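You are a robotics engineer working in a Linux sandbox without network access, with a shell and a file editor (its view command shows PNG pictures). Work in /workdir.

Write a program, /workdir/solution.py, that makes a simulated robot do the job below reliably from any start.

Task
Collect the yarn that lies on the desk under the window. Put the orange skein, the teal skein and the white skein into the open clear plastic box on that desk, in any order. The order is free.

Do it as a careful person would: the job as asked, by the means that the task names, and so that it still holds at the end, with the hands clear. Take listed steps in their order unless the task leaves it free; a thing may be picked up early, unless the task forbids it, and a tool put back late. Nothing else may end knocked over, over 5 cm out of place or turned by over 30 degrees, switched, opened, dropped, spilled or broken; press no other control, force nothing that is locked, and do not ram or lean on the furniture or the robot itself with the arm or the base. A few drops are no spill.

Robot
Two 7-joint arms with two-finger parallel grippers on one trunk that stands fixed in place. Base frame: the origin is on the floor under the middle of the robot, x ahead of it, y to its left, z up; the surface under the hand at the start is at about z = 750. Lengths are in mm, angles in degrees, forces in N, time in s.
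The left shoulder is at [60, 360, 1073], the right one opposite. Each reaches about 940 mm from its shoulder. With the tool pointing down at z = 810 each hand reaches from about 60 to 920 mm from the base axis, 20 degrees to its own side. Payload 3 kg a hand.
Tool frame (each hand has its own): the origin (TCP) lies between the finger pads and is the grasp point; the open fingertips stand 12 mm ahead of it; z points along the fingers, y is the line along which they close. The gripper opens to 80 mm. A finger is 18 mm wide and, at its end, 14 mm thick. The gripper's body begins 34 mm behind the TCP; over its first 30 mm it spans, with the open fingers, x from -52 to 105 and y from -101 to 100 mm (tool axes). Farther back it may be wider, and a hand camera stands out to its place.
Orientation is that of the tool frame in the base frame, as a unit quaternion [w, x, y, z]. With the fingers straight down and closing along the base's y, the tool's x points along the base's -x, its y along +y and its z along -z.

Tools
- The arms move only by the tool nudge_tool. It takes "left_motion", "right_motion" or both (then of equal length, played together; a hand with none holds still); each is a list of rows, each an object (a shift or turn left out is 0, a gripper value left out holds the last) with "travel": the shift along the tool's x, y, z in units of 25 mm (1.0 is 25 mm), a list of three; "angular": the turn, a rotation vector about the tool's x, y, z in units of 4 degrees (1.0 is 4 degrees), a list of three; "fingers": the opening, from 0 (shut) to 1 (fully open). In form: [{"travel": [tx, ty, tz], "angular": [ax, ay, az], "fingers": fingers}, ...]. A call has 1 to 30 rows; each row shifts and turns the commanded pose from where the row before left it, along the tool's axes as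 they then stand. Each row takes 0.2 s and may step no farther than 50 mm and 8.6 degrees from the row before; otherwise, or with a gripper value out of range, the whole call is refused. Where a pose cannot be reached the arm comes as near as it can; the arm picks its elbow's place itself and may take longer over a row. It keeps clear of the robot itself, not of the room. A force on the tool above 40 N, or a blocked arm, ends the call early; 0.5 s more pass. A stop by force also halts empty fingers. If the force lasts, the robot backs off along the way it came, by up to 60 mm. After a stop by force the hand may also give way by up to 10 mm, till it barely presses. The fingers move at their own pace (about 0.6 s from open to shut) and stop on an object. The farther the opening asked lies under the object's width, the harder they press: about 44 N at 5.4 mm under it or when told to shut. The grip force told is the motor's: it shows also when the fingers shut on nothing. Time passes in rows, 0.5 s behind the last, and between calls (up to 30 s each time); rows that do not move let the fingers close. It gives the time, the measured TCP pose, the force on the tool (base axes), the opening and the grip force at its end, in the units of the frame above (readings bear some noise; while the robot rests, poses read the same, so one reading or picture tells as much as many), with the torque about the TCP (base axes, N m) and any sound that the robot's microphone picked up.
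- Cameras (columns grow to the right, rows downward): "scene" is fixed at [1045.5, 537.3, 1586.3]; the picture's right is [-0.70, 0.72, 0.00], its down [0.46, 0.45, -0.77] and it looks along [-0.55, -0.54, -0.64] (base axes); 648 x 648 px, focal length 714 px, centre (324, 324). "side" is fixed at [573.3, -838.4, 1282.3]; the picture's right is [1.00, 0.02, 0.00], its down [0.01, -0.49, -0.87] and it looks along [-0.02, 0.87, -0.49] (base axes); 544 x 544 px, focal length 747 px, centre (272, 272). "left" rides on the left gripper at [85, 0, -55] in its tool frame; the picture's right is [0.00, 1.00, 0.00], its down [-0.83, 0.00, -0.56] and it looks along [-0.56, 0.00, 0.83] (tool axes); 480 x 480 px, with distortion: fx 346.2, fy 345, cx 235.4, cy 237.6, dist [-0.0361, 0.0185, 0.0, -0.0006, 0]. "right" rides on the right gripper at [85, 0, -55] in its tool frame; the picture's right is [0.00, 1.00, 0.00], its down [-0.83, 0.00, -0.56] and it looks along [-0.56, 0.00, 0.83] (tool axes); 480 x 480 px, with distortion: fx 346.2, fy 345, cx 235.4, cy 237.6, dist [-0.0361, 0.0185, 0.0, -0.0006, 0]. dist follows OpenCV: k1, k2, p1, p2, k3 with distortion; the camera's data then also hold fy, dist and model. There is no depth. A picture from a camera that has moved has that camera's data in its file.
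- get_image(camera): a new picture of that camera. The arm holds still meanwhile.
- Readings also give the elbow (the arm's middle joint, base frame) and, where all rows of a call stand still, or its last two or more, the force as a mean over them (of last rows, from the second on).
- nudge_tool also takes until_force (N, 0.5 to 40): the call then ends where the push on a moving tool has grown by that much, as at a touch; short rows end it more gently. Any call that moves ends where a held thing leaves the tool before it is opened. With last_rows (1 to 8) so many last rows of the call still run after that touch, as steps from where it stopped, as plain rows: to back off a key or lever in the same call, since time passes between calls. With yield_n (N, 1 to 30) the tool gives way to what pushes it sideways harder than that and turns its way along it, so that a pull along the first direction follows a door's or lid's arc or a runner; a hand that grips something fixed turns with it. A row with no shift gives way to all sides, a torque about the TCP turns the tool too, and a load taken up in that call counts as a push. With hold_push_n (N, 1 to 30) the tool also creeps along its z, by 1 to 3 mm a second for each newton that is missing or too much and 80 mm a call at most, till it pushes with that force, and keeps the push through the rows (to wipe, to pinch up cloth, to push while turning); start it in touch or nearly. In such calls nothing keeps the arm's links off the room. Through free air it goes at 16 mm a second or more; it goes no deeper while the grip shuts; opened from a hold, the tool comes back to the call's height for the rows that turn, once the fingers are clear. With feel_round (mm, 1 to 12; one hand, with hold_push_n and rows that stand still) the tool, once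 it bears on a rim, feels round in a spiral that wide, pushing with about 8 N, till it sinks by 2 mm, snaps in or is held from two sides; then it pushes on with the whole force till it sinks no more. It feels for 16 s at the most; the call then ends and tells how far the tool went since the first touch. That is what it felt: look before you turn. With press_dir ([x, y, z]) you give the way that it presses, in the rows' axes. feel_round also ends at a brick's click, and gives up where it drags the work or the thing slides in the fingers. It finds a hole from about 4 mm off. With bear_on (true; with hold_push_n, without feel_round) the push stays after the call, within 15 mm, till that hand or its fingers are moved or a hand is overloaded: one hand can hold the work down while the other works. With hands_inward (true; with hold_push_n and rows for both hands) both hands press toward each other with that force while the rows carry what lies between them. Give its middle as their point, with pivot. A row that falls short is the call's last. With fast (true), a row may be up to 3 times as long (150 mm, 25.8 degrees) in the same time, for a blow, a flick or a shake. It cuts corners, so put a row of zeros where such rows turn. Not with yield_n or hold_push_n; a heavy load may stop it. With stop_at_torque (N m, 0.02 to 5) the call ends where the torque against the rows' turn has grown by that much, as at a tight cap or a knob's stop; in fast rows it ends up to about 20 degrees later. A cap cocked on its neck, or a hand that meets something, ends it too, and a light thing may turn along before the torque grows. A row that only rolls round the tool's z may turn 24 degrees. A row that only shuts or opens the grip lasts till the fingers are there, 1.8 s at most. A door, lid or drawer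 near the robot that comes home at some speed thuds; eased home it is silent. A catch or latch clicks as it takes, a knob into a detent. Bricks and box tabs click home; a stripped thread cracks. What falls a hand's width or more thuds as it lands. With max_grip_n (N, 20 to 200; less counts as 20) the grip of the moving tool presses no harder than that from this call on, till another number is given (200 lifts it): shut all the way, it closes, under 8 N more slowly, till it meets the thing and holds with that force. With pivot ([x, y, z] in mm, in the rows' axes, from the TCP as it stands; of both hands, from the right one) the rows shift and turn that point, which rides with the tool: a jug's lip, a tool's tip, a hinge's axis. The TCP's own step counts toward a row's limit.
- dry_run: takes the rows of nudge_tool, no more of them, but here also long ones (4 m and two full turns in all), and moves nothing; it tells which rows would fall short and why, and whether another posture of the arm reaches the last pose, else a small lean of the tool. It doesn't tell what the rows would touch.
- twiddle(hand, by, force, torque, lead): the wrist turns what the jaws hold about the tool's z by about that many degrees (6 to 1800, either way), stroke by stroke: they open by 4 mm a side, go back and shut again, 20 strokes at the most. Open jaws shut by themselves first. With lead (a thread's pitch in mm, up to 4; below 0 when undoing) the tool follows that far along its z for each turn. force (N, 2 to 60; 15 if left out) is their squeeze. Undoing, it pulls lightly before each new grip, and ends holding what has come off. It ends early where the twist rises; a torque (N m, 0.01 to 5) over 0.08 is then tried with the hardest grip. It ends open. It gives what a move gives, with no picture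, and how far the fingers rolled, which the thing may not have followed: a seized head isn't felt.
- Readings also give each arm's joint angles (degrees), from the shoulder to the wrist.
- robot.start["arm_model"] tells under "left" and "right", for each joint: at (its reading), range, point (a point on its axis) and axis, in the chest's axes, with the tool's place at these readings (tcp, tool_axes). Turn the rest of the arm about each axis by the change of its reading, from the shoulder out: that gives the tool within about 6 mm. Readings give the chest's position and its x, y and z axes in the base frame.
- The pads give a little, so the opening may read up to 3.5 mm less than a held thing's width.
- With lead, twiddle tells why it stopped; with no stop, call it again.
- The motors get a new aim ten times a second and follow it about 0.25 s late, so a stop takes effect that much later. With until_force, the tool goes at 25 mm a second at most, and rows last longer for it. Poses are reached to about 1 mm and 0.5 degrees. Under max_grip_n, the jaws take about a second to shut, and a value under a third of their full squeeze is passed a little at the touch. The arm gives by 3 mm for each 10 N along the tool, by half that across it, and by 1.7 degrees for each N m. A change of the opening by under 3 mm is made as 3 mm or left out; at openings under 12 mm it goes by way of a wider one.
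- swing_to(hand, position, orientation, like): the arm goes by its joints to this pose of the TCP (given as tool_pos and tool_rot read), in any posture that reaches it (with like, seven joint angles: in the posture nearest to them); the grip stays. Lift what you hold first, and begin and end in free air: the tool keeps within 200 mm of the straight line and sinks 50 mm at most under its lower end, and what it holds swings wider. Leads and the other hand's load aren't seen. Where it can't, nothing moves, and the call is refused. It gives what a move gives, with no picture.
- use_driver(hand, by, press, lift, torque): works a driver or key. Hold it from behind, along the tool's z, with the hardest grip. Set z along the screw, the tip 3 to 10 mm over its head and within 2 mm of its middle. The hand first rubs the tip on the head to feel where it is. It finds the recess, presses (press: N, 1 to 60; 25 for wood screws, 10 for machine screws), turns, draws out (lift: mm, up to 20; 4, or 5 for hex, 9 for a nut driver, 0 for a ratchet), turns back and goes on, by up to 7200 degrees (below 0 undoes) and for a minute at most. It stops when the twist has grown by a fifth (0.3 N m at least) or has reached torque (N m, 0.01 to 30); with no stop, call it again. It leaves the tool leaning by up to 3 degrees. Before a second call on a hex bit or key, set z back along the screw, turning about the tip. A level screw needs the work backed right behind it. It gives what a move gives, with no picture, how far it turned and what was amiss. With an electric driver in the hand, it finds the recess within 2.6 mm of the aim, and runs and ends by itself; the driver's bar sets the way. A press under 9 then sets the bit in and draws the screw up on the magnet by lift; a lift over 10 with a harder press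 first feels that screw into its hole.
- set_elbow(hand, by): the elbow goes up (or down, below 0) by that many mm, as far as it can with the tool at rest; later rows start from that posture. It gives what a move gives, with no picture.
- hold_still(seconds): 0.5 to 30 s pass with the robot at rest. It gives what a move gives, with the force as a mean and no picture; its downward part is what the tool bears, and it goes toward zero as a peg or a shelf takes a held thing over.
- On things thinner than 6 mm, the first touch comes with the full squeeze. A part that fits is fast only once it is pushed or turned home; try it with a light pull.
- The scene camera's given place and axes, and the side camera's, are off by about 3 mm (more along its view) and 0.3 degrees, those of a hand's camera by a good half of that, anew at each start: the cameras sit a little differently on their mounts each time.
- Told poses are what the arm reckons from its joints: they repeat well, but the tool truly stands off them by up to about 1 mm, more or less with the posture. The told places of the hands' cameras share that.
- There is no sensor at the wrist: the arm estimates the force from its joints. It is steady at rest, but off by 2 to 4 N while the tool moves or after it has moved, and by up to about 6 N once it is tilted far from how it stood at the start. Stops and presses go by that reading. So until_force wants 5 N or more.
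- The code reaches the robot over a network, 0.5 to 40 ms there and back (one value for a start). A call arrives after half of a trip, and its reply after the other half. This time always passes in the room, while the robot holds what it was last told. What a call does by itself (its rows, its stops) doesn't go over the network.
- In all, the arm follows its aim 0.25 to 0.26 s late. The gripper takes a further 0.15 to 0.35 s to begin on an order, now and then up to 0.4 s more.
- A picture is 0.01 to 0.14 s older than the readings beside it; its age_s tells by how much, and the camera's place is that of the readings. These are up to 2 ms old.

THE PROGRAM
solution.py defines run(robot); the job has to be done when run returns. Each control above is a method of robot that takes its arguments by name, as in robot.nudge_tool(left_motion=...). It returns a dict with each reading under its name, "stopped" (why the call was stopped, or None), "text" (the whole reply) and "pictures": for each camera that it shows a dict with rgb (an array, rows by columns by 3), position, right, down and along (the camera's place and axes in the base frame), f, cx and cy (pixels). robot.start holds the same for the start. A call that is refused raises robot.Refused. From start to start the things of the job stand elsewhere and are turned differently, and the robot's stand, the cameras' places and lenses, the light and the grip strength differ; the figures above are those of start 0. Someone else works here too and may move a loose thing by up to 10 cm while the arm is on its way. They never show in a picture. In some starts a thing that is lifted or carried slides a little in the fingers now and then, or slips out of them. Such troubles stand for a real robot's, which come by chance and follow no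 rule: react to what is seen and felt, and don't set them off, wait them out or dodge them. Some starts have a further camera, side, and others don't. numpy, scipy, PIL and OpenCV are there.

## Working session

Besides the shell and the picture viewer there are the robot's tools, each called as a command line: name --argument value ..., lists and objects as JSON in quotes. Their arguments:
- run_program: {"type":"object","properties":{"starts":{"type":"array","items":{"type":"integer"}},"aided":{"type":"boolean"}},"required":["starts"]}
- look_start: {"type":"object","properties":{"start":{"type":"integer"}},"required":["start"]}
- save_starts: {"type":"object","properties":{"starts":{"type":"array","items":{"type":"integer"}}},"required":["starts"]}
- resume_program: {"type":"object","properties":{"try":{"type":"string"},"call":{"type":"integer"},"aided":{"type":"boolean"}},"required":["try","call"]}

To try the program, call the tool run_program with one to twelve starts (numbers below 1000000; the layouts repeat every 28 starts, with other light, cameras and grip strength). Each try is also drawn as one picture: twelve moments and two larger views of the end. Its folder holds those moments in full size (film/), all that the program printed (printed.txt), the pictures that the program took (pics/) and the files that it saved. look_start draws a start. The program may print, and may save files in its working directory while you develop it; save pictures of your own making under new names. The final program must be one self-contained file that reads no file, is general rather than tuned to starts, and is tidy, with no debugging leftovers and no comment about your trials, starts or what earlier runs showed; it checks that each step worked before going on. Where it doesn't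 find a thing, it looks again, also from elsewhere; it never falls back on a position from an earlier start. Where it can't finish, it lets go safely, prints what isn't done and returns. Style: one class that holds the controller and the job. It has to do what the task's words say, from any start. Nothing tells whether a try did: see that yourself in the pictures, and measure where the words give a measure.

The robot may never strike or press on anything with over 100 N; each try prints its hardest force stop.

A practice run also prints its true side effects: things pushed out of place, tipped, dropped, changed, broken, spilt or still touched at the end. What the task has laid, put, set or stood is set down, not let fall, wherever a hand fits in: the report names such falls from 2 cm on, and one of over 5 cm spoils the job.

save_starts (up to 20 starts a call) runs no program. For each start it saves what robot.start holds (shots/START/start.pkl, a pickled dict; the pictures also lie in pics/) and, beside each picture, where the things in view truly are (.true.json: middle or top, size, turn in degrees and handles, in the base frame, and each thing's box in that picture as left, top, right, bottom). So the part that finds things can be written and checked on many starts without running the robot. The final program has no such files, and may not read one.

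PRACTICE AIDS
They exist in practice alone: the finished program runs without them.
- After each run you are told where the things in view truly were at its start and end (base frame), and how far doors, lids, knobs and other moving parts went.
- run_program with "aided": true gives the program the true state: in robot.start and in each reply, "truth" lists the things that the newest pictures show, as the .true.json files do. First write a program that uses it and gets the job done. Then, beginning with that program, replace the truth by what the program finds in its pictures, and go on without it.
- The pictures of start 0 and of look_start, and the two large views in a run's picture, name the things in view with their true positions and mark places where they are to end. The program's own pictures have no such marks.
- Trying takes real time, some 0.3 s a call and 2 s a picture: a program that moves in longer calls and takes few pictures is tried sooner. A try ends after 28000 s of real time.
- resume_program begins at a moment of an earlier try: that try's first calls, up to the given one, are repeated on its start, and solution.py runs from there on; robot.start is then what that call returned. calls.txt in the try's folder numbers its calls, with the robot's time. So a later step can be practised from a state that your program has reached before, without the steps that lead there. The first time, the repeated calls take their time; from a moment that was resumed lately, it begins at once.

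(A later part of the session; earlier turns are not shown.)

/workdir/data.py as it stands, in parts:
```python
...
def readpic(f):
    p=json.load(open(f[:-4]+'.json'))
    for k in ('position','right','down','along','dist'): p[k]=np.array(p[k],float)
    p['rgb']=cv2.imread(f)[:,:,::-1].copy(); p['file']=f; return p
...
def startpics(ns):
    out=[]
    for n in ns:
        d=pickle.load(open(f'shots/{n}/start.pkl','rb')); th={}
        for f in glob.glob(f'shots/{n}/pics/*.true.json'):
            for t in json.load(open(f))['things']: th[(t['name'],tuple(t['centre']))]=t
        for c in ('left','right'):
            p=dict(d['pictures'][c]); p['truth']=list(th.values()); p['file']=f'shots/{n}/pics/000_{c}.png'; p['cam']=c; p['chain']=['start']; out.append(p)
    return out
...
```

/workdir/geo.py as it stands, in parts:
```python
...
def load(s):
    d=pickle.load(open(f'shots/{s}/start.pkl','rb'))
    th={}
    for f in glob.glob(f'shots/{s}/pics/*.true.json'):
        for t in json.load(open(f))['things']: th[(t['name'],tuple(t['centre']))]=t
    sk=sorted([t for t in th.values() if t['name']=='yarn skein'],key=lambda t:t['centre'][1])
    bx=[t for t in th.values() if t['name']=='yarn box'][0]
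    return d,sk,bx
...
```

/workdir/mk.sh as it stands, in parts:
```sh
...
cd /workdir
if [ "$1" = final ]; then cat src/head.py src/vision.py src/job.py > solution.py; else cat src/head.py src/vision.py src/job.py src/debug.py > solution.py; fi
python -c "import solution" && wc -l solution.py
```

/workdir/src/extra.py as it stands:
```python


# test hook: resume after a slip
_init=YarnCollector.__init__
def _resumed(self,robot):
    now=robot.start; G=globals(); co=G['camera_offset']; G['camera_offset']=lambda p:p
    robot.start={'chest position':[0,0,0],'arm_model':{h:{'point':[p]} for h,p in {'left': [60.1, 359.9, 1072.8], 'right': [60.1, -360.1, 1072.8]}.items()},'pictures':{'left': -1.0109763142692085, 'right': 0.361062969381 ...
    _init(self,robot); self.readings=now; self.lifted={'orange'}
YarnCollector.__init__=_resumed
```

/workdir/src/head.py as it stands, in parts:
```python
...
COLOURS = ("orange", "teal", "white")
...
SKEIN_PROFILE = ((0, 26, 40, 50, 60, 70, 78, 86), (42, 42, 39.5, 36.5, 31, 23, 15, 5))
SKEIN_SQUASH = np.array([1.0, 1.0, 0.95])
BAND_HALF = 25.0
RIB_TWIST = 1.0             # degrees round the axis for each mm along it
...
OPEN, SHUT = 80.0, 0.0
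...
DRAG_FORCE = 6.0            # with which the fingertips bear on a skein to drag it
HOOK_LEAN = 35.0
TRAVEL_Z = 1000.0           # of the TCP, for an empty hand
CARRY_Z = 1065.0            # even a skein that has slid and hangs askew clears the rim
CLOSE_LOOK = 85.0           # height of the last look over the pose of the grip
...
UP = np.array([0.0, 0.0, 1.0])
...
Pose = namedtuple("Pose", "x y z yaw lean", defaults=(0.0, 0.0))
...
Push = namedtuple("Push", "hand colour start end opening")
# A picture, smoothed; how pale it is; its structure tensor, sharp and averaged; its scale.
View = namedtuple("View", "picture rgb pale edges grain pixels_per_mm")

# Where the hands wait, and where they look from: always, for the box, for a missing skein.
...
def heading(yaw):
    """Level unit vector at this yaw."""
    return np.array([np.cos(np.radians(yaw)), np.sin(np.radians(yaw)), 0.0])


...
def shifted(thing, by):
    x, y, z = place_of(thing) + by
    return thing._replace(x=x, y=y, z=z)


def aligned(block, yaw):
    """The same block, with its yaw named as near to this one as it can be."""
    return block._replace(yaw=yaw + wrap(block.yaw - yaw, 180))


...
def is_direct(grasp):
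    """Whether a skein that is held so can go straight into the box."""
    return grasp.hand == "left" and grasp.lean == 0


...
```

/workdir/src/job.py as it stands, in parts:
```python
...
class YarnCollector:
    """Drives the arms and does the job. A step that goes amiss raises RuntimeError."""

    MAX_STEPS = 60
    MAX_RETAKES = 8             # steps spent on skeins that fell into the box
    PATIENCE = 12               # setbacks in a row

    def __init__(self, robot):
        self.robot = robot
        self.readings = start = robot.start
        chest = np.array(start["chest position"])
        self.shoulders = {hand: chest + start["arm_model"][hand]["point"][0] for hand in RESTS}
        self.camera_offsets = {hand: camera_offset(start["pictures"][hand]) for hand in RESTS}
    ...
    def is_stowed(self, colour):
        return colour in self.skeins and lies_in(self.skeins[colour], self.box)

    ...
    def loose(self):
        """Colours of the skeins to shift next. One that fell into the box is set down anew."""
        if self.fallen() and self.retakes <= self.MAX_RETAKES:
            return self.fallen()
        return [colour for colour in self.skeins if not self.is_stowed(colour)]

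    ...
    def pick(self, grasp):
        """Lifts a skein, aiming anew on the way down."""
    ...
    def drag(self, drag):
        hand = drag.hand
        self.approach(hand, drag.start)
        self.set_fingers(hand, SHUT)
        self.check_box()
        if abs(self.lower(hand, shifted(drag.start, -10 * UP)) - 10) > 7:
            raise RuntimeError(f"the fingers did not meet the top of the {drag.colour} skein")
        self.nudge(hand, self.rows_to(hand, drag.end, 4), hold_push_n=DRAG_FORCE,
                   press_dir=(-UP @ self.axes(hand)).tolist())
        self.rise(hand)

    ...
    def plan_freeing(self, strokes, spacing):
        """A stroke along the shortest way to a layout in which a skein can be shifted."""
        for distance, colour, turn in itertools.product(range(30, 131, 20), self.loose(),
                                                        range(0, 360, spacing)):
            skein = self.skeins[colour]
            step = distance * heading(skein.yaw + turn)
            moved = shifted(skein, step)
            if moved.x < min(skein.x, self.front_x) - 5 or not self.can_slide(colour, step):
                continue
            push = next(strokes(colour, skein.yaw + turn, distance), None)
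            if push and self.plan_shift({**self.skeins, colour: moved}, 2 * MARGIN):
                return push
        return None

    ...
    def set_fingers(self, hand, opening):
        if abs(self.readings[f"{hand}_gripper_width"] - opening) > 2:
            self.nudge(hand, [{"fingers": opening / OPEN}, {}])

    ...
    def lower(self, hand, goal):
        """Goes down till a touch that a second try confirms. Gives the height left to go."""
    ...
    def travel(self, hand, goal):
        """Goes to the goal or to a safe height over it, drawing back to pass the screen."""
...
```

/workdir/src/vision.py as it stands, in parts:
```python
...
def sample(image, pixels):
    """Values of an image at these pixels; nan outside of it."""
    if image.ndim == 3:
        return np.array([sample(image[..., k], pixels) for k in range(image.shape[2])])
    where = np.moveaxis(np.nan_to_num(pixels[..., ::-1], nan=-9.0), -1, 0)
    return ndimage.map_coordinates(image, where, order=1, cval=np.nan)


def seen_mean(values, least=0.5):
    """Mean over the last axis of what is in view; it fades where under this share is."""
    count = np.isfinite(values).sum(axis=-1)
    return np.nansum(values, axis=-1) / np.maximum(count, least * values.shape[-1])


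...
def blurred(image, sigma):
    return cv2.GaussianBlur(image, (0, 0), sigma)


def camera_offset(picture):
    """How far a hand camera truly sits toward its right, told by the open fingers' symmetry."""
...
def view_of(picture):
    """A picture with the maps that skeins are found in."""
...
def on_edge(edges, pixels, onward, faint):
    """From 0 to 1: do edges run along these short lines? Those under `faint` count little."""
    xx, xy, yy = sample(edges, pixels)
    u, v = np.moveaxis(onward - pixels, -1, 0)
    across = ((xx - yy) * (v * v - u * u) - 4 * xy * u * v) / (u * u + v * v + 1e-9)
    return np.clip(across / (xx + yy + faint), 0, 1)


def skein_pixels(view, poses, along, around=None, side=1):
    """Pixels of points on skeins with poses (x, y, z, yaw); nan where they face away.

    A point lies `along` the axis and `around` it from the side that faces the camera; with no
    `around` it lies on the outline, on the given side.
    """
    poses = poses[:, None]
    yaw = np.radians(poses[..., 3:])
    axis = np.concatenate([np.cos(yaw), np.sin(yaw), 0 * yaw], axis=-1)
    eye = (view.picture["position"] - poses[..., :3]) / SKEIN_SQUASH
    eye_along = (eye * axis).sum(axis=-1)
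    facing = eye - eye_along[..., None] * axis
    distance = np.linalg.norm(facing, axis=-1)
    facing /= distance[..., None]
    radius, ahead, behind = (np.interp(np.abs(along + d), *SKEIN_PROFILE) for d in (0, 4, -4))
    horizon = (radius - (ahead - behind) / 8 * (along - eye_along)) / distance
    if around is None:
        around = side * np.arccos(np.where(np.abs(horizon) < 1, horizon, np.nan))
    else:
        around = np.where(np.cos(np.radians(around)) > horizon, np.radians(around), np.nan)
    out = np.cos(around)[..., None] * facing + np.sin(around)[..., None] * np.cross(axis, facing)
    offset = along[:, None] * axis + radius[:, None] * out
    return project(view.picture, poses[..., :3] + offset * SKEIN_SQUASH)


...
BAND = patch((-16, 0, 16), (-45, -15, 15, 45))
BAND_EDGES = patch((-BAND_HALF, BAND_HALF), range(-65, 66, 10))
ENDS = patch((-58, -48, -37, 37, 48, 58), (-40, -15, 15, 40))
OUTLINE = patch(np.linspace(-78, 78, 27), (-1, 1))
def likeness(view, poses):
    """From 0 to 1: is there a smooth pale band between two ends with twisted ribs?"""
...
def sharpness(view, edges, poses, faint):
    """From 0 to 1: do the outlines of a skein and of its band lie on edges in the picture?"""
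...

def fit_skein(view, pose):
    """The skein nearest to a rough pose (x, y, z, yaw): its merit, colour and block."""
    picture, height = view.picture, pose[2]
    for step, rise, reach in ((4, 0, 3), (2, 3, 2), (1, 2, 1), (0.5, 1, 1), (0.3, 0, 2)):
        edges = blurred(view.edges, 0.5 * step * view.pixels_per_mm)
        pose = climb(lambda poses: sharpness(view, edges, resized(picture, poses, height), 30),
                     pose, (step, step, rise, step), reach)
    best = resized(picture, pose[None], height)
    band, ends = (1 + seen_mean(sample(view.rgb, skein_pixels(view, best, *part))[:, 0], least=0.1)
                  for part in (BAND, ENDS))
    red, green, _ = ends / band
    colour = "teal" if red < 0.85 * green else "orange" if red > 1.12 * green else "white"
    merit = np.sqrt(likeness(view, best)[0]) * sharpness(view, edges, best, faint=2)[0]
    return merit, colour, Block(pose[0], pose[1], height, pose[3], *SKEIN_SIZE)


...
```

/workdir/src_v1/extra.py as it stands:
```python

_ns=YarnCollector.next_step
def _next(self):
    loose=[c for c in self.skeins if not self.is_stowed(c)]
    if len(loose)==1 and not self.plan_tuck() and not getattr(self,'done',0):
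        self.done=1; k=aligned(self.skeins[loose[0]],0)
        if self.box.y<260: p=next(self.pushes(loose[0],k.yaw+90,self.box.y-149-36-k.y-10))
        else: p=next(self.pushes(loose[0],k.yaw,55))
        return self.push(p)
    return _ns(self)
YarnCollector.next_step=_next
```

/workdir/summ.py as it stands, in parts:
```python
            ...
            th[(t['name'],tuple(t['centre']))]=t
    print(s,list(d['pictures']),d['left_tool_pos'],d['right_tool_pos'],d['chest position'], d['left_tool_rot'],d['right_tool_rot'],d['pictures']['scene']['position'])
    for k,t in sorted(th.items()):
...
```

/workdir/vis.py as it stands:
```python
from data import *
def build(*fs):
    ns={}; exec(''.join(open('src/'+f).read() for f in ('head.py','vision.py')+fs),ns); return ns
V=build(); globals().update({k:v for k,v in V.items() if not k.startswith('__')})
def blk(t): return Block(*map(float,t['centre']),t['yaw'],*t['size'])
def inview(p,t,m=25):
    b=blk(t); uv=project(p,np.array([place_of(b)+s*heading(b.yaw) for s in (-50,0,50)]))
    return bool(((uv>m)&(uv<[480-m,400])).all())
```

```bash
cd /workdir && python - <<'EOF'
def sub(path, old, new):
    s=open(path).read(); assert s.count(old)==1,(path,old,s.count(old)); open(path,'w').write(s.replace(old,new))
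V,J,H='src/vision.py','src/job.py','src/head.py'
sub(J,'''        """A stroke along the shortest way to a layout in which a skein can be shifted."""
        for distance, colour, turn in itertools.product(range(30, 131, 20), self.loose(),
                                                        range(0, 360, spacing)):
''','''        """A stroke on the way to a layout in which a skein can be shifted."""
        for distance, colour, turn in itertools.product(STROKE_LENGTHS, self.loose(),
                                                        range(0, 360, spacing)):
''')
sub(H,'''HOOK_LEAN = 35.0
''','''HOOK_LEAN = 35.0
STROKE_LENGTHS = (30, 50, 70, 90, 110, 130, 26, 22, 18, 14, 10)     # in the order tried
''')
import pickle
modes={8:(1,-150,0),36:(3,-100,0),23:(3,-55,15),26:(2,-135,40)}
keys={round(pickle.load(open(f'shots/{n}/start.pkl','rb'))['left_tool_pos'][0]):m for n,m in modes.items()}; print(keys)
open('src/extra.py','w').write(f'''

# test hook: let a skein fall at an awkward place
_shift=YarnCollector.shift; _st=dict(k=0)
def _drop(self,grasp,spot):
    K={keys}; at,across,turn=K[min(K,key=lambda k:abs(k-self.robot.start['left_tool_pos'][0]))]
    if is_direct(grasp) and not self.is_stowed(grasp.colour) and sum(map(self.is_stowed,COLOURS))==at-1 and not _st['k']:
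        self.pick(grasp); box=aligned(self.box,-40); _st['k']=1
        self.travel('left',shifted(Pose(box.x,box.y,CARRY_Z,box.yaw+turn),across*heading(box.yaw+90)))
        self.set_fingers('left',OPEN); raise RuntimeError(f'HOOK drop {{at,across,turn}}')
    _shift(self,grasp,spot)
YarnCollector.shift=_drop
''')
EOF
export OMP_NUM_THREADS=1; timeout 500 python mock3.py 75; ./mk.sh && cat src/extra.py >> solution.py && python -c "import solution"
```

```text
{490: (1, -150, 0), 460: (3, -100, 0), 494: (3, -55, 15), 626: (2, -135, 40)}
75 drag 19 stack 0 fail 0
7 1 Lw . ![-30 -47]/-45 DRAG(l,0,18) DRAG(l,0,18) DRAG(l,0,22) REt . Rodesk Lo 4s 
7 51 ![-31 -72]/-20 DRAG(l,0,18) DRAG(l,35,22) DRAG(l,0,22) DRAG(l,0,18) REw . Lt . Rodesk Lo 16s 
1130 solution.py
```

run_program --starts '[8,36,23,26]'

```text
start 8: the program ran to its end; ended at 820 s after 403 calls; force stops 0; side effects: none; picture: runs/028_start8/film.png
truly, at the start (base frame, mm): yarn skein middle [661.0, -160.0, 787.0], turned -172.0 degrees; yarn box middle [670.0, 340.0, 830.0], turned 0.0 degrees; yarn skein middle [602.0, 55.0, 787.0], turned -4.0 degrees; yarn skein middle [635.0, -47.0, 787.0], turned 8.0 degrees; webcam shutter middle [913.0, 127.0, 1173.0], slid to 0.0 (shut 0.0, open 22.0)
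truly, at the end (base frame, mm): yarn skein middle [687.0, 235.0, 791.0], turned -180.0 degrees; yarn box middle [670.0, 339.0, 830.0], turned 0.0 degrees; yarn skein middle [685.0, 341.0, 791.0], turned 0.0 degrees; yarn skein middle [687.0, 447.0, 791.0], turned -1.0 degrees
truly, parts that move: webcam shutter slides from 0 (shut) to 22 (open) mm: 0 at the start, 0 to 0 on the way, 0 at the end; sale computer power button slides from 0 (shut) to 2 (open) mm: -0 at the start, -0 to -0 on the way, -0 at the end; calculator plus key slides from 0 (shut) to 2 (open) mm: -0 at the start, -0 to -0 on the way, -0 at the end; calculator minus key slides from 0 (shut) to 2 (open) mm: -0 at the start, -0 to -0 on the way, -0 at the end; calculator times key slides from 0 (shut) to 2 (open) mm: -0 at the start, -0 to -0 on the way, -0 at the end; calculator equals key slides from 0 (shut) to 2 (open) mm: -0 at the start, -0 to -0 on the way, -0 at the end; calculator slash key slides from 0 (shut) to 2 (open) mm: -0 at the start, -0 to -0 on the way, -0 at the end; calculator three key slides from 0 (shut) to 2 (open) mm: -0 at the start, -0 to -0 on the way, -0 at the end
Setback: HOOK drop (1, -150, 0)
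Setback: the white skein is not where it was
Setback: the fingers did not get down behind the teal skein
Setback: the fingers did not get down behind the teal skein
Setback: the fingers did not meet the top of the orange skein
Setback: the fingers did not get down behind the teal skein
All yarn is in the box.

start 36: the program ran to its end; ended at 823 s after 416 calls; force stops 0; side effects: none; picture: runs/028_start36/film.png
truly, at the start (base frame, mm): yarn skein middle [661.0, -160.0, 787.0], turned -172.0 degrees; yarn box middle [670.0, 340.0, 830.0], turned 0.0 degrees; yarn skein middle [602.0, 55.0, 787.0], turned -4.0 degrees; yarn skein middle [635.0, -47.0, 787.0], turned 8.0 degrees; sale computer power button middle [875.0, -89.0, 839.0], slid to -0.0 (shut 0.0, open 2.0)
truly, at the end (base frame, mm): yarn skein middle [677.0, 346.0, 790.0], turned 177.0 degrees; yarn box middle [670.0, 340.0, 830.0], turned 0.0 degrees; yarn skein middle [687.0, 446.0, 791.0], turned -1.0 degrees; yarn skein middle [694.0, 237.0, 791.0], turned -2.0 degrees
truly, parts that move: sale computer power button slides from 0 (shut) to 2 (open) mm: -0 at the start, -0 to -0 on the way, -0 at the end; webcam shutter slides from 0 (shut) to 22 (open) mm: 0 at the start, 0 to 0 on the way, 0 at the end; calculator plus key slides from 0 (shut) to 2 (open) mm: -0 at the start, -0 to -0 on the way, -0 at the end; calculator minus key slides from 0 (shut) to 2 (open) mm: -0 at the start, -0 to -0 on the way, -0 at the end; calculator times key slides from 0 (shut) to 2 (open) mm: -0 at the start, -0 to -0 on the way, -0 at the end; calculator equals key slides from 0 (shut) to 2 (open) mm: -0 at the start, -0 to -0 on the way, -0 at the end; calculator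 slash key slides from 0 (shut) to 2 (open) mm: -0 at the start, -0 to -0 on the way, -0 at the end; calculator three key slides from 0 (shut) to 2 (open) mm: -0 at the start, -0 to -0 on the way, -0 at the end
Setback: HOOK drop (3, -100, 0)
Setback: the white skein is not where it was
Setback: the white skein is not where it was
All yarn is in the box.
The white skein fell into the box and could not be set down anew.

start 23: the program ran to its end; ended at 997 s after 521 calls; force stops 0; side effects: yarn skein was dropped, not set down; yarn skein was let fall 22 cm into its place; picture: runs/028_start23/film.png
truly, at the start (base frame, mm): yarn skein middle [640.0, -205.0, 787.0], turned 180.0 degrees; yarn box middle [637.0, 433.0, 830.0], turned 175.0 degrees; yarn skein middle [603.0, 127.0, 787.0], turned -172.0 degrees; yarn skein middle [652.0, -47.0, 787.0], turned -24.0 degrees; webcam shutter middle [913.0, 127.0, 1173.0], slid to 0.0 (shut 0.0, open 22.0)
truly, at the end (base frame, mm): yarn skein middle [594.0, 421.0, 839.0], turned -6.0 degrees; yarn box middle [637.0, 433.0, 830.0], turned 175.0 degrees; yarn skein middle [663.0, 537.0, 791.0], turned 175.0 degrees; yarn skein middle [644.0, 328.0, 791.0], turned -5.0 degrees
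truly, parts that move: webcam shutter slides from 0 (shut) to 22 (open) mm: 0 at the start, 0 to 0 on the way, 0 at the end; sale computer power button slides from 0 (shut) to 2 (open) mm: -0 at the start, -0 to -0 on the way, -0 at the end; calculator plus key slides from 0 (shut) to 2 (open) mm: -0 at the start, -0 to -0 on the way, -0 at the end; calculator minus key slides from 0 (shut) to 2 (open) mm: -0 at the start, -0 to -0 on the way, -0 at the end; calculator equals key slides from 0 (shut) to 2 (open) mm: -0 at the start, -0 to -0 on the way, -0 at the end; calculator times key slides from 0 (shut) to 2 (open) mm: -0 at the start, -0 to -0 on the way, -0 at the end; calculator three key slides from 0 (shut) to 2 (open) mm: -0 at the start, -0 to -0 on the way, -0 at the end; calculator slash key slides from 0 (shut) to 2 (open) mm: -0 at the start, -0 to -0 on the way, -0 at the end
Setback: HOOK drop (3, -55, 15)
Setback: a skein is not to be seen
Setback: a skein is not to be seen
Setback: a skein is not to be seen
Setback: a skein is not to be seen
Setback: a skein is not to be seen
Setback: a skein is not to be seen
Setback: a skein is not to be seen
Setback: a skein is not to be seen
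Setback: a skein is not to be seen
Setback: a skein is not to be seen
Setback: a skein is not to be seen
Not seen in the box: white.

start 26: the program ran to its end; ended at 843 s after 406 calls; force stops 2, the hardest at 40 N; side effects: none; picture: runs/028_start26/film.png
truly, at the start (base frame, mm): yarn skein middle [664.0, -188.0, 787.0], turned 177.0 degrees; yarn box middle [658.0, 322.0, 830.0], turned 177.0 degrees; yarn skein middle [626.0, 43.0, 787.0], turned 171.0 degrees; yarn skein middle [700.0, -60.0, 787.0], turned 0.0 degrees; webcam shutter middle [913.0, 127.0, 1173.0], slid to 0.0 (shut 0.0, open 22.0); sale computer middle [964.0, 116.0, 967.0], turned -103.0 degrees
truly, at the end (base frame, mm): yarn skein middle [674.0, 297.0, 863.0], turned 177.0 degrees; yarn box middle [658.0, 322.0, 830.0], turned 177.0 degrees; yarn skein middle [681.0, 427.0, 791.0], turned 177.0 degrees; yarn skein middle [623.0, 297.0, 790.0], turned 7.0 degrees
truly, parts that move: webcam shutter slides from 0 (shut) to 22 (open) mm: 0 at the start, 0 to 0 on the way, 0 at the end; sale computer power button slides from 0 (shut) to 2 (open) mm: -0 at the start, -0 to -0 on the way, -0 at the end; calculator plus key slides from 0 (shut) to 2 (open) mm: -0 at the start, -0 to -0 on the way, -0 at the end; calculator minus key slides from 0 (shut) to 2 (open) mm: -0 at the start, -0 to -0 on the way, -0 at the end; calculator times key slides from 0 (shut) to 2 (open) mm: -0 at the start, -0 to -0 on the way, -0 at the end; calculator equals key slides from 0 (shut) to 2 (open) mm: -0 at the start, -0 to -0 on the way, -0 at the end; calculator slash key slides from 0 (shut) to 2 (open) mm: -0 at the start, -0 to -0 on the way, -0 at the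 end; calculator three key slides from 0 (shut) to 2 (open) mm: -0 at the start, -0 to -0 on the way, -0 at the end
Setback: HOOK drop (2, -135, 40)
Setback: the left arm was stopped: stopped in row 2 (left hand): the force on the tool passed its limit at 40 N (the readings are from after the stop); the commanded pose is now the measured one
Setback: the fingers did not meet the top of the teal skein
Setback: the fingers did not meet the top of the teal skein
Setback: the fingers did not meet the top of the teal skein
Setback: the teal skein is not where it was
Setback: the teal skein is not where it was
Setback: the teal skein is not where it was
Setback: the teal skein is not where it was
Setback: the teal skein is not where it was
Setback: the teal skein is not where it was
Setback: the teal skein is not where it was
Setback: the skein slipped from the left hand
All yarn is in the box.
The teal skein fell into the box and could not be set down anew.
```

```bash
cd /workdir && cat > br.py <<'EOF'
"""brief: survey result for one colour and the steps"""
import sys,re
c=sys.argv[2]
for l in open(sys.argv[1]+'/log.txt'):
    if l.startswith('>> survey'):
        m=re.search(c+r':(B\(.*?\))',l); print('  seen',m and m[1],end='')
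    elif re.match('>> (shift|push|drag)',l): print('\n'+re.sub(r'\.\d','',l[3:].strip())[:95],end='')
    elif 'limit' in l or 'left the' in l: print('\n   !',l[:100].strip(),end='')
print()
EOF
python br.py runs/028_start8 orange; echo; python br.py runs/028_start36 white | tail -11; echo; python br.py runs/028_start26 teal | tail -17
f() { ls $1/pics/*left.png | sed -n "$2p"; }
for n in 8 36 23 26; do grep -n 'HOOK\|g/set_fingers\|_drop/set_fingers' runs/028_start$n/log.txt | head -1 | cut -c1-80; done
```

```text
  seen B(600.0,54.0,788,-4.0)
shift ((left,orange,B(600,54,788,-4),0,0),B(683,376,792,0))  seen None
shift ((left,white,B(659,-158,788,7),0,0),B(682,375,792,-0))  seen None
shift ((left,teal,B(633,-48,788,7),0,0),B(683,379,792,0))  seen None
push ((left,teal,(682,312,802,-0,0),(683,373,802,-0,0),22))  seen None
push ((left,teal,(691,312,802,-0,0),(691,372,802,-0,0),22))  seen B(739.7,244.7,866,172.6)
drag ((left,orange,(736,220,916,82,0),(745,292,916,82,0),0))  seen None
push ((left,teal,(673,312,802,0,0),(673,373,802,0,0),22))  seen B(668.8,73.2,788,1.1)
push ((left,teal,(672,311,802,-179,0),(672,373,802,-179,0),22))  seen B(668.7,73.0,788,0.5)
shift ((left,white,B(609,-198,788,7),0,0),B(683,305,792,0))  seen B(668.8,73.0,788,0.5)
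push ((left,white,(684,374,802,0,0),(684,307,802,0,0),22))  seen B(668.8,73.0,788,0.8)
shift ((left,orange,B(668,73,788,0),0,0),B(682,340,792,0))
   ! 379 t=765.4 _drop/shift/pick/set_fingers left [668, 71, 795] F=[3, 1, 2] w=42.8/31.4 stopped in row  seen B(683.0,341.7,792,0.2)

push ((left,teal,(690,372,802,0,0),(690,307,802,0,0),22))  seen B(662.5,-161.5,788,7.2)
shift ((left,white,B(662,-161,788,7),-15,0),B(696,340,792,0))
   ! 134 t=279.1 _drop/pick/set_fingers left [646, -161, 795] F=[0, -1, 1] w=42.6/13.1 stopped in row 2 (  seen B(691.5,240.5,866,0.5)
drag ((left,white,(691,216,916,90,0),(691,288,916,90,0),0))  seen B(693.2,244.0,866,-0.1)
drag ((left,white,(693,220,916,89,0),(693,292,916,89,0),0))  seen B(697.0,250.5,866,-0.2)
drag ((left,white,(696,226,916,89,0),(697,298,916,89,0),0))  seen B(700.5,255.5,866,-0.5)
drag ((left,white,(700,231,916,89,0),(700,303,916,89,0),0))  seen B(703.5,263.0,866,-0.7)
push ((left,white,(702,217,910,89,35),(703,270,910,89,35),0))  seen B(704.5,329.7,792,-1.8)
drag ((left,white,(704,329,841,-31,0),(660,357,841,-31,0),0))  seen B(679.0,348.0,792,-2.5)
shift ((left,white,B(679,348,792,-2),0,0),B(686,345,792,0))  seen B(678.7,348.0,792,-2.5)
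shift ((left,white,B(678,348,792,-2),0,0),B(687,340,792,0))  seen B(679.0,348.0,792,-2.0)

   ! 81 t=165.3 _drop/pick/set_fingers left [698, -60, 793] F=[3, -1, 0] w=41.6/39.2 stopped in row 2 (le  seen B(612.5,227.3,792,-2.2)
drag ((left,teal,(640,201,844,87,35),(643,273,844,87,35),0))
   ! 104 t=221.8 drag/rise/move left [644, 276, 836] F=[0, 0, 2] w=0.0/0.1 stopped in row 2 (left hand):  seen B(617.3,260.2,792,2.0)
drag ((left,teal,(653,274,841,-118,0),(664,293,841,-118,0),0))  seen B(618.3,261.5,792,2.0)
drag ((left,teal,(648,238,841,-88,0),(646,298,841,-88,0),0))  seen B(619.2,260.5,792,2.3)
drag ((left,teal,(649,237,841,-87,0),(647,297,841,-87,0),0))  seen B(620.0,260.5,792,2.3)
drag ((left,teal,(650,237,841,-87,0),(647,297,841,-87,0),0))  seen B(620.3,298.0,792,7.5)
shift ((left,teal,B(620,298,792,-172),0,0),B(668,286,792,-2))  seen B(620.5,297.5,792,7.0)
shift ((left,teal,B(620,297,792,-173),0,0),B(668,287,792,-2))  seen B(617.7,296.0,792,7.0)
shift ((left,teal,B(617,296,792,-173),0,0),B(668,287,792,-2))  seen B(617.7,296.8,792,7.3)
shift ((left,teal,B(617,296,792,-172),0,0),B(667,286,792,-2))  seen B(620.0,297.5,792,7.5)
shift ((left,teal,B(620,297,792,-172),0,0),B(668,287,792,-2))  seen B(618.0,296.0,792,7.0)
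shift ((left,teal,B(618,296,792,-173),0,0),B(668,286,792,-2))  seen B(620.0,297.5,792,7.2)
shift ((left,teal,B(620,297,792,-172),0,0),B(668,287,792,-2))  seen B(620.0,297.5,792,7.5)
shift ((left,white,B(663,-189,788,-182),40,0),B(642,298,866,-2))
   ! 359 t=750.3 _drop/shift/travel/move left [641, 21, 1065] F=[1, -3, 0] w=29.4/0.0 stopped in row 11 (  seen B(618.0,296.8,792,7.2)
shift ((left,white,B(642,-1,788,60),0,0),B(669,297,866,-2))  seen B(618.0,297.0,792,8.5)
30:30 t=53.7 _drop/set_fingers left [669, 191, 1065] F=[2, 2, 1] w=79.9/0.0 
145:139 t=289.4 _drop/set_fingers left [672, 240, 1065] F=[0, 0, 0] w=80.1/0.1 
147:141 t=298.0 _drop/set_fingers left [632, 379, 1066] F=[0, 0, 0] w=79.8/0.0 
89:86 t=175.1 _drop/set_fingers left [651, 187, 1065] F=[2, 1, 0] w=80.1/0.0 
```

```bash
cd /workdir && cat > pf.py <<'EOF'
"""pictures of a run with the call chain"""
import glob,re
def pics_of(d):
    fs=[f for f in sorted(glob.glob(d+'/pics/*.png')) if '/000_' not in f]; L=open(d+'/log.txt').read().split('\n')
    idx=[i for i,l in enumerate(L) if re.match(r'\d+ pic ',l)]
    return [(f,L[i],L[i+1]) for f,i in zip(fs,idx)]
EOF
python - <<'EOF'
from pf import *; from mp import mp
out=[]
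for n in (36,26):
    bad=[f for f,l,nx in pics_of(f'runs/028_start{n}') if 'aim' in l and not nx.startswith('>> aim')]; print(n,bad); out+=bad[:2]
P=[f for f,l,nx in pics_of('runs/028_start8') if 'locate_box' in l]; out.append(P[2])
P=[f for f,l,nx in pics_of('runs/028_start23') if 'locate_box' in l]; out.append(P[-1])
mp(out,'m.png',400,3)
EOF
```

```text
36 ['runs/028_start36/pics/433_left.png', 'runs/028_start36/pics/447_left.png']
26 ['runs/028_start26/pics/241_left.png', 'runs/028_start26/pics/264_left.png', 'runs/028_start26/pics/286_left.png', 'runs/028_start26/pics/308_left.png', 'runs/028_start26/pics/331_left.png', 'runs/028_start26/pics/353_left.png', 'runs/028_start26/pics/375_left.png']
```

View /workdir/m.png

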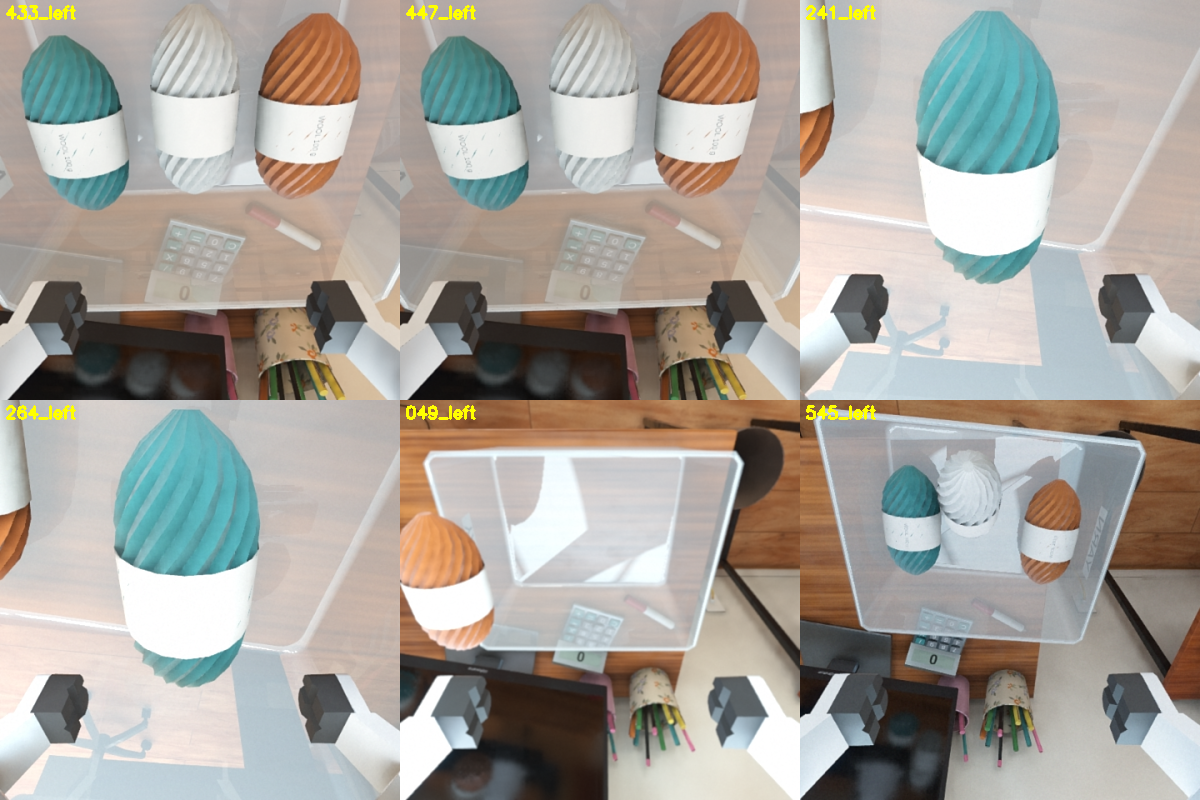

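```bash
cd /workdir && export OMP_NUM_THREADS=1; python - <<'EOF'
from vis import *
for f,pose in (('028_start36/pics/433',(679,348,791.5,-2.5)),('028_start36/pics/447',(679,348,791.5,-2.5)),('028_start26/pics/241',(620,298,791.5,-172.5)),('028_start26/pics/264',(620,298,791.5,-172.5))):
    p=readpic(f'runs/{f}_left.png'); p['position']=p['position']+camera_offset(readpic(f'runs/{f[:-3]}000_left.png'))*p['right']; v=view_of(p)
    m,c,s=fit_skein(v,pose); P=np.array([s[:4]])
    al,ar=ENDS; ribs=on_edge(v.grain,skein_pixels(v,P,al,ar),skein_pixels(v,P,al+1,ar+RIB_TWIST),0.15)[0]
    b,e=(1+seen_mean(sample(v.rgb,skein_pixels(v,P,*part))[:,0],0.1) for part in (BAND,ENDS))
    print(f,round(m,2),c,np.round(s[:4],1),'like',likeness(v,P).round(2),'ribs',np.round([seen_mean(ribs[al<0]),seen_mean(ribs[al>0])],2),'sharp',sharpness(v,blurred(v.edges,.3),P,2).round(2),(e/b).round(2),p['position'].round())
EOF
grep -B6 'pic left _drop/shift/pick/aim' runs/028_start26/log.txt | sed -n '/t=4[0-9][0-9]/p' | head -8 | cut -c1-140; grep '^>> aim' runs/028_start26/log.txt | sed -n 5,8p
```

```text
028_start36/pics/433 0.26 white [678.3 361.  791.5   3. ] like [0.61] ribs [0.81 0.46] sharp [0.34] [0.9 0.9 0.9] [ 594.  353. 1055.]
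028_start36/pics/447 0.25 white [678.5 360.8 791.5   2.6] like [0.59] ribs [0.82 0.42] sharp [0.33] [0.89 0.9  0.9 ] [ 594.  352. 1055.]
028_start26/pics/241 0.34 teal [ 621.5  298.5  791.5 -172.7] like [0.55] ribs [0.76 0.39] sharp [0.31] [0.49 0.72 0.73] [708. 304. 939.]
028_start26/pics/264 0.33 teal [ 621.   299.   791.5 -172.7] like [0.54] ribs [0.76 0.39] sharp [0.38] [0.49 0.72 0.74] [706. 303. 937.]
198 t=431.9 _drop/shift/pick/approach/rest/travel/move right [440, -401, 1220] F=[-1, 3, 0] w=80.1/0.0 
199 t=437.5 _drop/shift/pick/approach/travel/move left [620, 298, 1000] F=[3, -2, 0] w=80.1/0.1 
202 t=439.4 _drop/shift/pick/travel/move left [623, 294, 1000] F=[3, -2, 1] w=80.1/0.1 
203 t=445.9 _drop/shift/pick/lower/move left [623, 293, 898] F=[2, -1, 0] w=80.1/0.1 
204 t=447.2 _drop/shift/pick/lower/move left [623, 294, 884] F=[2, 1, 1] w=80.1/0.0 
219 t=472.9 _drop/shift/pick/approach/rest/travel/move right [440, -400, 1220] F=[1, 3, 1] w=80.1/0.1 
220 t=478.5 _drop/shift/pick/approach/travel/move left [620, 296, 1000] F=[2, 0, 0] w=80.1/0.0 
223 t=480.4 _drop/shift/pick/travel/move left [622, 294, 1000] F=[2, 1, 0] w=80.1/0.0 
>> aim (left,teal,B(622.3,293.8,792,-171.8),0,0)
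>> aim (left,teal,B(622.0,293.5,792,-172.0),0,0)
>> aim (left,teal,B(621.7,293.7,792,-172.5),0,0)
>> aim (left,teal,B(621.7,293.5,792,-172.2),0,0)
```

```bash
cd /workdir && export OMP_NUM_THREADS=1; python - <<'EOF'
from vis import *
ims=[]
for f,pose in (('028_start36/pics/433',(677,346,790,-3)),('028_start26/pics/241',(623,297,790,-173))):
    p=readpic(f'runs/{f}_left.png'); p['position']=p['position']+camera_offset(readpic(f'runs/{f[:-3]}000_left.png'))*p['right']; v=view_of(p)
    im=cv2.resize(p['rgb'][:,:,::-1],None,fx=2,fy=2,interpolation=cv2.INTER_CUBIC); P=np.array([pose],float)
    for uv in (skein_pixels(v,P,OUTLINE[0],side=OUTLINE[1])[0],skein_pixels(v,P,*BAND_EDGES)[0]):
        for a,b in uv:
            if np.isfinite(a): cv2.circle(im,(int(2*a+1),int(2*b+1)),3,(0,0,255),-1)
    print(likeness(v,P),[sharpness(v,blurred(v.edges,s),P,f).round(2) for s,f in ((.3,2),(2,2),(2,30),(4,30))])
    ims.append(im[:720,160:800])
cv2.imwrite('m.png',np.hstack(ims))
EOF
```

```text
[0.76181952] [array([0.21]), array([0.34]), array([0.1]), array([0.09])]
[0.55368703] [array([0.23]), array([0.36]), array([0.18]), array([0.2])]
```

View /workdir/m.png

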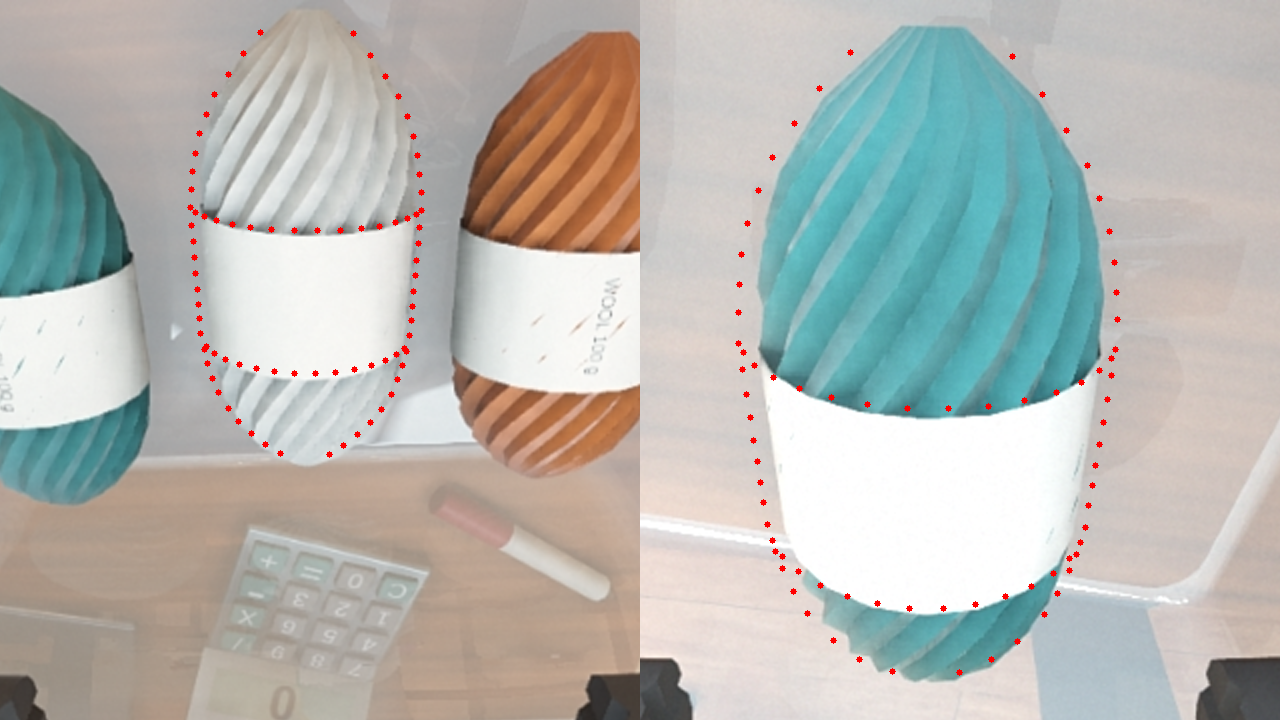

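```bash
cd /workdir && grep -E 'drag/' runs/028_start26/log.txt | grep -v -E 'approach|pic |set_fingers' | cut -c1-175 | head -24; grep -n -i 'force' runs/028_start26/calls.txt | head; grep -B3 -A1 'limit' runs/028_start26/log.txt | cut -c1-120 | tail -6
```

```text
101 t=212.7 drag/lower/move left [640, 202, 898] F=[3, 2, -1] w=0.0/32.3 
102 t=216.9 drag/lower/move left [640, 202, 841] F=[1, 1, 0] w=0.0/32.1 stopped in row 18 (left hand): the force on the tool changed by as much as was asked; the commanded pos
104 t=221.8 drag/rise/move left [644, 276, 836] F=[0, 0, 2] w=0.0/0.1 stopped in row 2 (left hand): the force on the tool passed its limit at 40 N (the readings are from after
122 t=262.3 drag/lower/move left [654, 274, 894] F=[1, 0, 0] w=0.0/31.8 
123 t=266.4 drag/lower/move left [654, 274, 834] F=[1, -1, 2] w=0.0/31.8 
124 t=267.3 drag/lower/move left [653, 274, 833] F=[2, -1, 1] w=0.0/31.4 stopped in row 1 (left hand): the force on the tool changed by as much as was asked; the commanded pos
142 t=308.1 drag/lower/move left [648, 239, 895] F=[5, -1, 1] w=0.0/31.8 
143 t=312.4 drag/lower/move left [649, 238, 834] F=[3, -2, 1] w=0.0/31.9 
144 t=313.5 drag/lower/move left [648, 238, 832] F=[4, -1, 0] w=0.0/31.5 stopped in row 1 (left hand): the force on the tool changed by as much as was asked; the commanded pos
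162 t=354.9 drag/lower/move left [650, 237, 898] F=[2, -1, 2] w=0.0/32.0 
163 t=359.2 drag/lower/move left [650, 238, 835] F=[-3, 0, 10] w=0.0/31.7 
164 t=360.4 drag/lower/move left [650, 238, 833] F=[2, -1, 0] w=0.0/31.7 stopped in row 2 (left hand): the force on the tool changed by as much as was asked; the commanded pos
182 t=400.0 drag/lower/move left [650, 238, 898] F=[2, -1, 1] w=0.0/31.8 
183 t=404.4 drag/lower/move left [650, 238, 838] F=[2, -1, 0] w=0.0/31.5 stopped in row 19 (left hand): the force on the tool changed by as much as was asked; the commanded po
185 t=409.1 drag/rise/move left [648, 298, 908] F=[2, 0, 0] w=0.0/32.4 
186 t=410.5 drag/rise/move left [648, 298, 1000] F=[2, 0, -2] w=0.0/31.8 
101 t=212.7 drag/lower/move left [640, 202, 898] F=[3, 2, -1] w=0.0/32.3 
102 t=216.9 drag/lower/move left [640, 202, 841] F=[1, 1, 0] w=0.0/32.1 stopped in row 18 (left hand): the force on the 
103 t=221.1 drag left [644, 274, 835] F=[2, -2, 6] w=0.0/31.5 
104 t=221.8 drag/rise/move left [644, 276, 836] F=[0, 0, 2] w=0.0/0.1 stopped in row 2 (left hand): the force on the too
106 t=224.2 free_hands/rise/move left [644, 275, 908] F=[2, -1, -2] w=0.0/0.1 
```

```bash
cd /workdir && cp -r src src_v2 && python - <<'EOF'
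def sub(path, old, new):
    s=open(path).read(); assert s.count(old)==1,(path,old,s.count(old)); open(path,'w').write(s.replace(old,new))
V,J,H='src/vision.py','src/job.py','src/head.py'
sub(H,'SKEIN_SQUASH = np.array([1.0, 1.0, 0.95])\n','SKEIN_SECTIONS = ((1.0, 0.95), (0.91, 1.0))     # width and height, lying flat or rolled over\n')
sub(H,'''# A picture, smoothed; how pale it is; its structure tensor, sharp and averaged; its scale.
View = namedtuple("View", "picture rgb pale edges grain pixels_per_mm")
''','''# A picture, smoothed; how pale it is; its structure tensor, sharp and averaged; its scale; the
# cross-section that skeins are taken to have.
View = namedtuple("View", "picture rgb pale edges grain pixels_per_mm section",
                  defaults=SKEIN_SECTIONS[:1])
''')
sub(V,'''    poses = poses[:, None]
    yaw''','''    wide, high = view.section
    squash = np.array([1, 1, high / wide])
    poses = poses[:, None]
    yaw''')
sub(V,'poses[..., :3]) / SKEIN_SQUASH','poses[..., :3]) / squash')
sub(V,'offset * SKEIN_SQUASH','offset * squash')
sub(V,'radius, ahead, behind = (np.interp(','radius, ahead, behind = (wide * np.interp(')
sub(V,'''def fit_skein(view, pose):
    """The skein nearest to a rough pose (x, y, z, yaw): its merit, colour and block."""
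''','''def fit_skein(view, pose):
    """The skein nearest to a rough pose (x, y, z, yaw): its merit, colour and block."""
    return max(fit_outline(view._replace(section=section), pose) for section in SKEIN_SECTIONS)


def fit_outline(view, pose):
''')
EOF
cat > eva.py <<'EOF'
"""both sections on the close looks of all runs"""
import re,sys
from vis import *
from pf import pics_of
from multiprocessing import Pool
def jobs():
    out=[]
    for d in sorted(glob.glob('runs/02[4-9]*')+glob.glob('runs/03*')):
        if not glob.glob(d+'/pics/000_left.png') or '027' in d: continue
        L=open(d+'/log.txt').read().split('\n'); P={l:f for f,l,_ in pics_of(d)}; pose=None
        for l in L:
            m=re.match(r'>> (?:shift \(|aim )\((\w+),(\w+),B\((.*?)\)',l)
            if m: hand,col,pose=m[1],m[2],eval(m[3])
            if l in P and '/aim' in l: out.append((P[l],d,hand,col,pose))
    return out
def work(j):
    f,d,hand,col,pose=j; p=readpic(f); p['position']=p['position']+camera_offset(readpic(f'{d}/pics/000_{hand}.png'))*p['right']; v=view_of(p)
    return [(m,c,tuple(s)) for m,c,s in (fit_outline(v._replace(section=s),pose) for s in SKEIN_SECTIONS)]
if __name__=='__main__':
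    Js=jobs(); R=Pool(2).map(work,Js); A=np.array([[r[0][0],r[1][0]] for r in R]); print(len(R),'flat',np.percentile(A[:,0],[0,10,50]).round(2),'best',np.percentile(A.max(1),[0,10,50]).round(2),'rolled wins',(A[:,1]>A[:,0]).sum())
    for j,r in zip(Js,R):
        if r[1][0]>r[0][0] or max(r)[0]<.42: print(j[0][5:],j[3],j[4],*[f'{m:.2f}{c[0]} {np.round([s[0]-j[4][0],s[1]-j[4][1],s[3]-j[4][3]],1)}' for m,c,s in r])
EOF
export OMP_NUM_THREADS=1; time python eva.py
```

```text
151 flat [0.   0.47 0.69] best [0.   0.56 0.69] rolled wins 18
024_start119/pics/153_left.png white (674.2, -197.7, 788, -200.5) 0.00w [ 5.5 -3.2 -0.5] 0.00w [ 6.7 -0.3 -1. ]
024_start132/pics/025_left.png orange (658.2, -13.1, 788, -0.2) 0.08o [ 14.9  16.  -17.8] 0.02w [-10.3 -15.9  -8.3]
025_start23/pics/025_left.png orange (601.2, 127.7, 788, 7.7) 0.02w [ 18.1   2.8 -18.1] 0.03w [ 17.5   5.5 -17. ]
026_start8/pics/095_left.png white (659.2, -159.0, 788, 7.8) 0.02w [ 6.9 14.5  5.5] 0.01w [18.1 15.3  2.7]
028_start26/pics/236_left.png teal (620.3, 298.0, 792, -172.5) 0.46t [ 1.7 -4.3 -0.1] 0.70t [ 2.  -2.  -0.2]
028_start26/pics/241_left.png teal (622.3, 293.8, 792, -171.8) 0.34t [-0.5  4.5 -0.7] 0.61t [ 1.5  2.5 -1. ]
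028_start26/pics/258_left.png teal (620.5, 297.5, 792, -173.0) 0.48t [ 1.8 -4.   1.1] 0.72t [ 1.7 -1.5  0.2]
028_start26/pics/264_left.png teal (622.0, 293.5, 792, -172.0) 0.34t [-0.5  5.5 -0.8] 0.62t [ 1.5  3.  -0.7]
028_start26/pics/281_left.png teal (617.7, 296.0, 792, -173.0) 0.48t [ 4.2 -2.3  0.5] 0.72t [4.5 0.  0.2]
028_start26/pics/286_left.png teal (621.7, 293.7, 792, -172.5) 0.34t [ 0.   4.5 -0.2] 0.61t [ 2.   2.2 -0.2]
028_start26/pics/303_left.png teal (617.7, 296.8, 792, -172.7) 0.47t [ 4.  -3.3  0.5] 0.71t [ 4.5 -1.   0. ]
028_start26/pics/308_left.png teal (621.7, 293.5, 792, -172.2) 0.34t [ 0.   5.5 -0.5] 0.61t [ 2.   2.8 -0.5]
028_start26/pics/325_left.png teal (620.0, 297.5, 792, -172.5) 0.47t [ 1.7 -3.8 -0.6] 0.70t [ 2.2 -1.5 -0.3]
028_start26/pics/331_left.png teal (622.0, 293.8, 792, -172.0) 0.33t [-0.2  4.5 -0.8] 0.60t [ 1.5  2.5 -0.8]
028_start26/pics/348_left.png teal (618.0, 296.0, 792, -173.0) 0.48t [ 4.  -2.2  1. ] 0.71t [ 4.2 -0.3  0.3]
028_start26/pics/353_left.png teal (622.0, 293.8, 792, -172.3) 0.34t [-0.5  5.5 -0.7] 0.62t [ 1.2  2.5 -0.5]
028_start26/pics/370_left.png teal (620.0, 297.5, 792, -172.8) 0.47t [ 2.  -3.8  0.5] 0.70t [ 2.  -1.5  0. ]
028_start26/pics/375_left.png teal (621.5, 294.0, 792, -173.1) 0.35t [0.  4.  0.5] 0.62t [2.  2.3 0.2]
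028_start36/pics/433_left.png white (679.0, 348.0, 792, -2.5) 0.26w [-1.  13.   5.5] 0.51w [-1.2 -1.5 -0.2]
028_start36/pics/447_left.png white (678.7, 348.0, 792, -2.5) 0.25w [-0.5 14.2  6.5] 0.48w [-1.  -1.5 -0.2]
028_start8/pics/091_left.png white (659.5, -159.2, 788, 7.5) 0.04o [-15.3 -16.   -9.2] 0.05o [-16.5 -16.5 -16. ]
real	0m23.912s
user	0m45.294s
sys	0m0.631s
```

```bash
cd /workdir && python - <<'EOF'
def sub(path, old, new):
    s=open(path).read(); assert s.count(old)==1,(path,old,s.count(old)); open(path,'w').write(s.replace(old,new))
V,J,H='src/vision.py','src/job.py','src/head.py'
sub(J,'if abs(self.lower(hand, shifted(drag.start, -10 * UP)) - 10) > 7:','if not 7 < self.lower(hand, shifted(drag.start, -20 * UP)) < 27:')
sub(J,'MAX_RETAKES = 8  ','MAX_RETAKES = 12 ')
EOF
./mk.sh; tail -2 solution.py; awk 'length>100 {print FILENAME": "FNR": "length}' src/head.py src/vision.py src/job.py
```

```text
1138 solution.py
    J=YarnCollector(L); J.run()
    if 'EXTRA' in globals(): EXTRA(J)
src/vision.py: 105: 101
```

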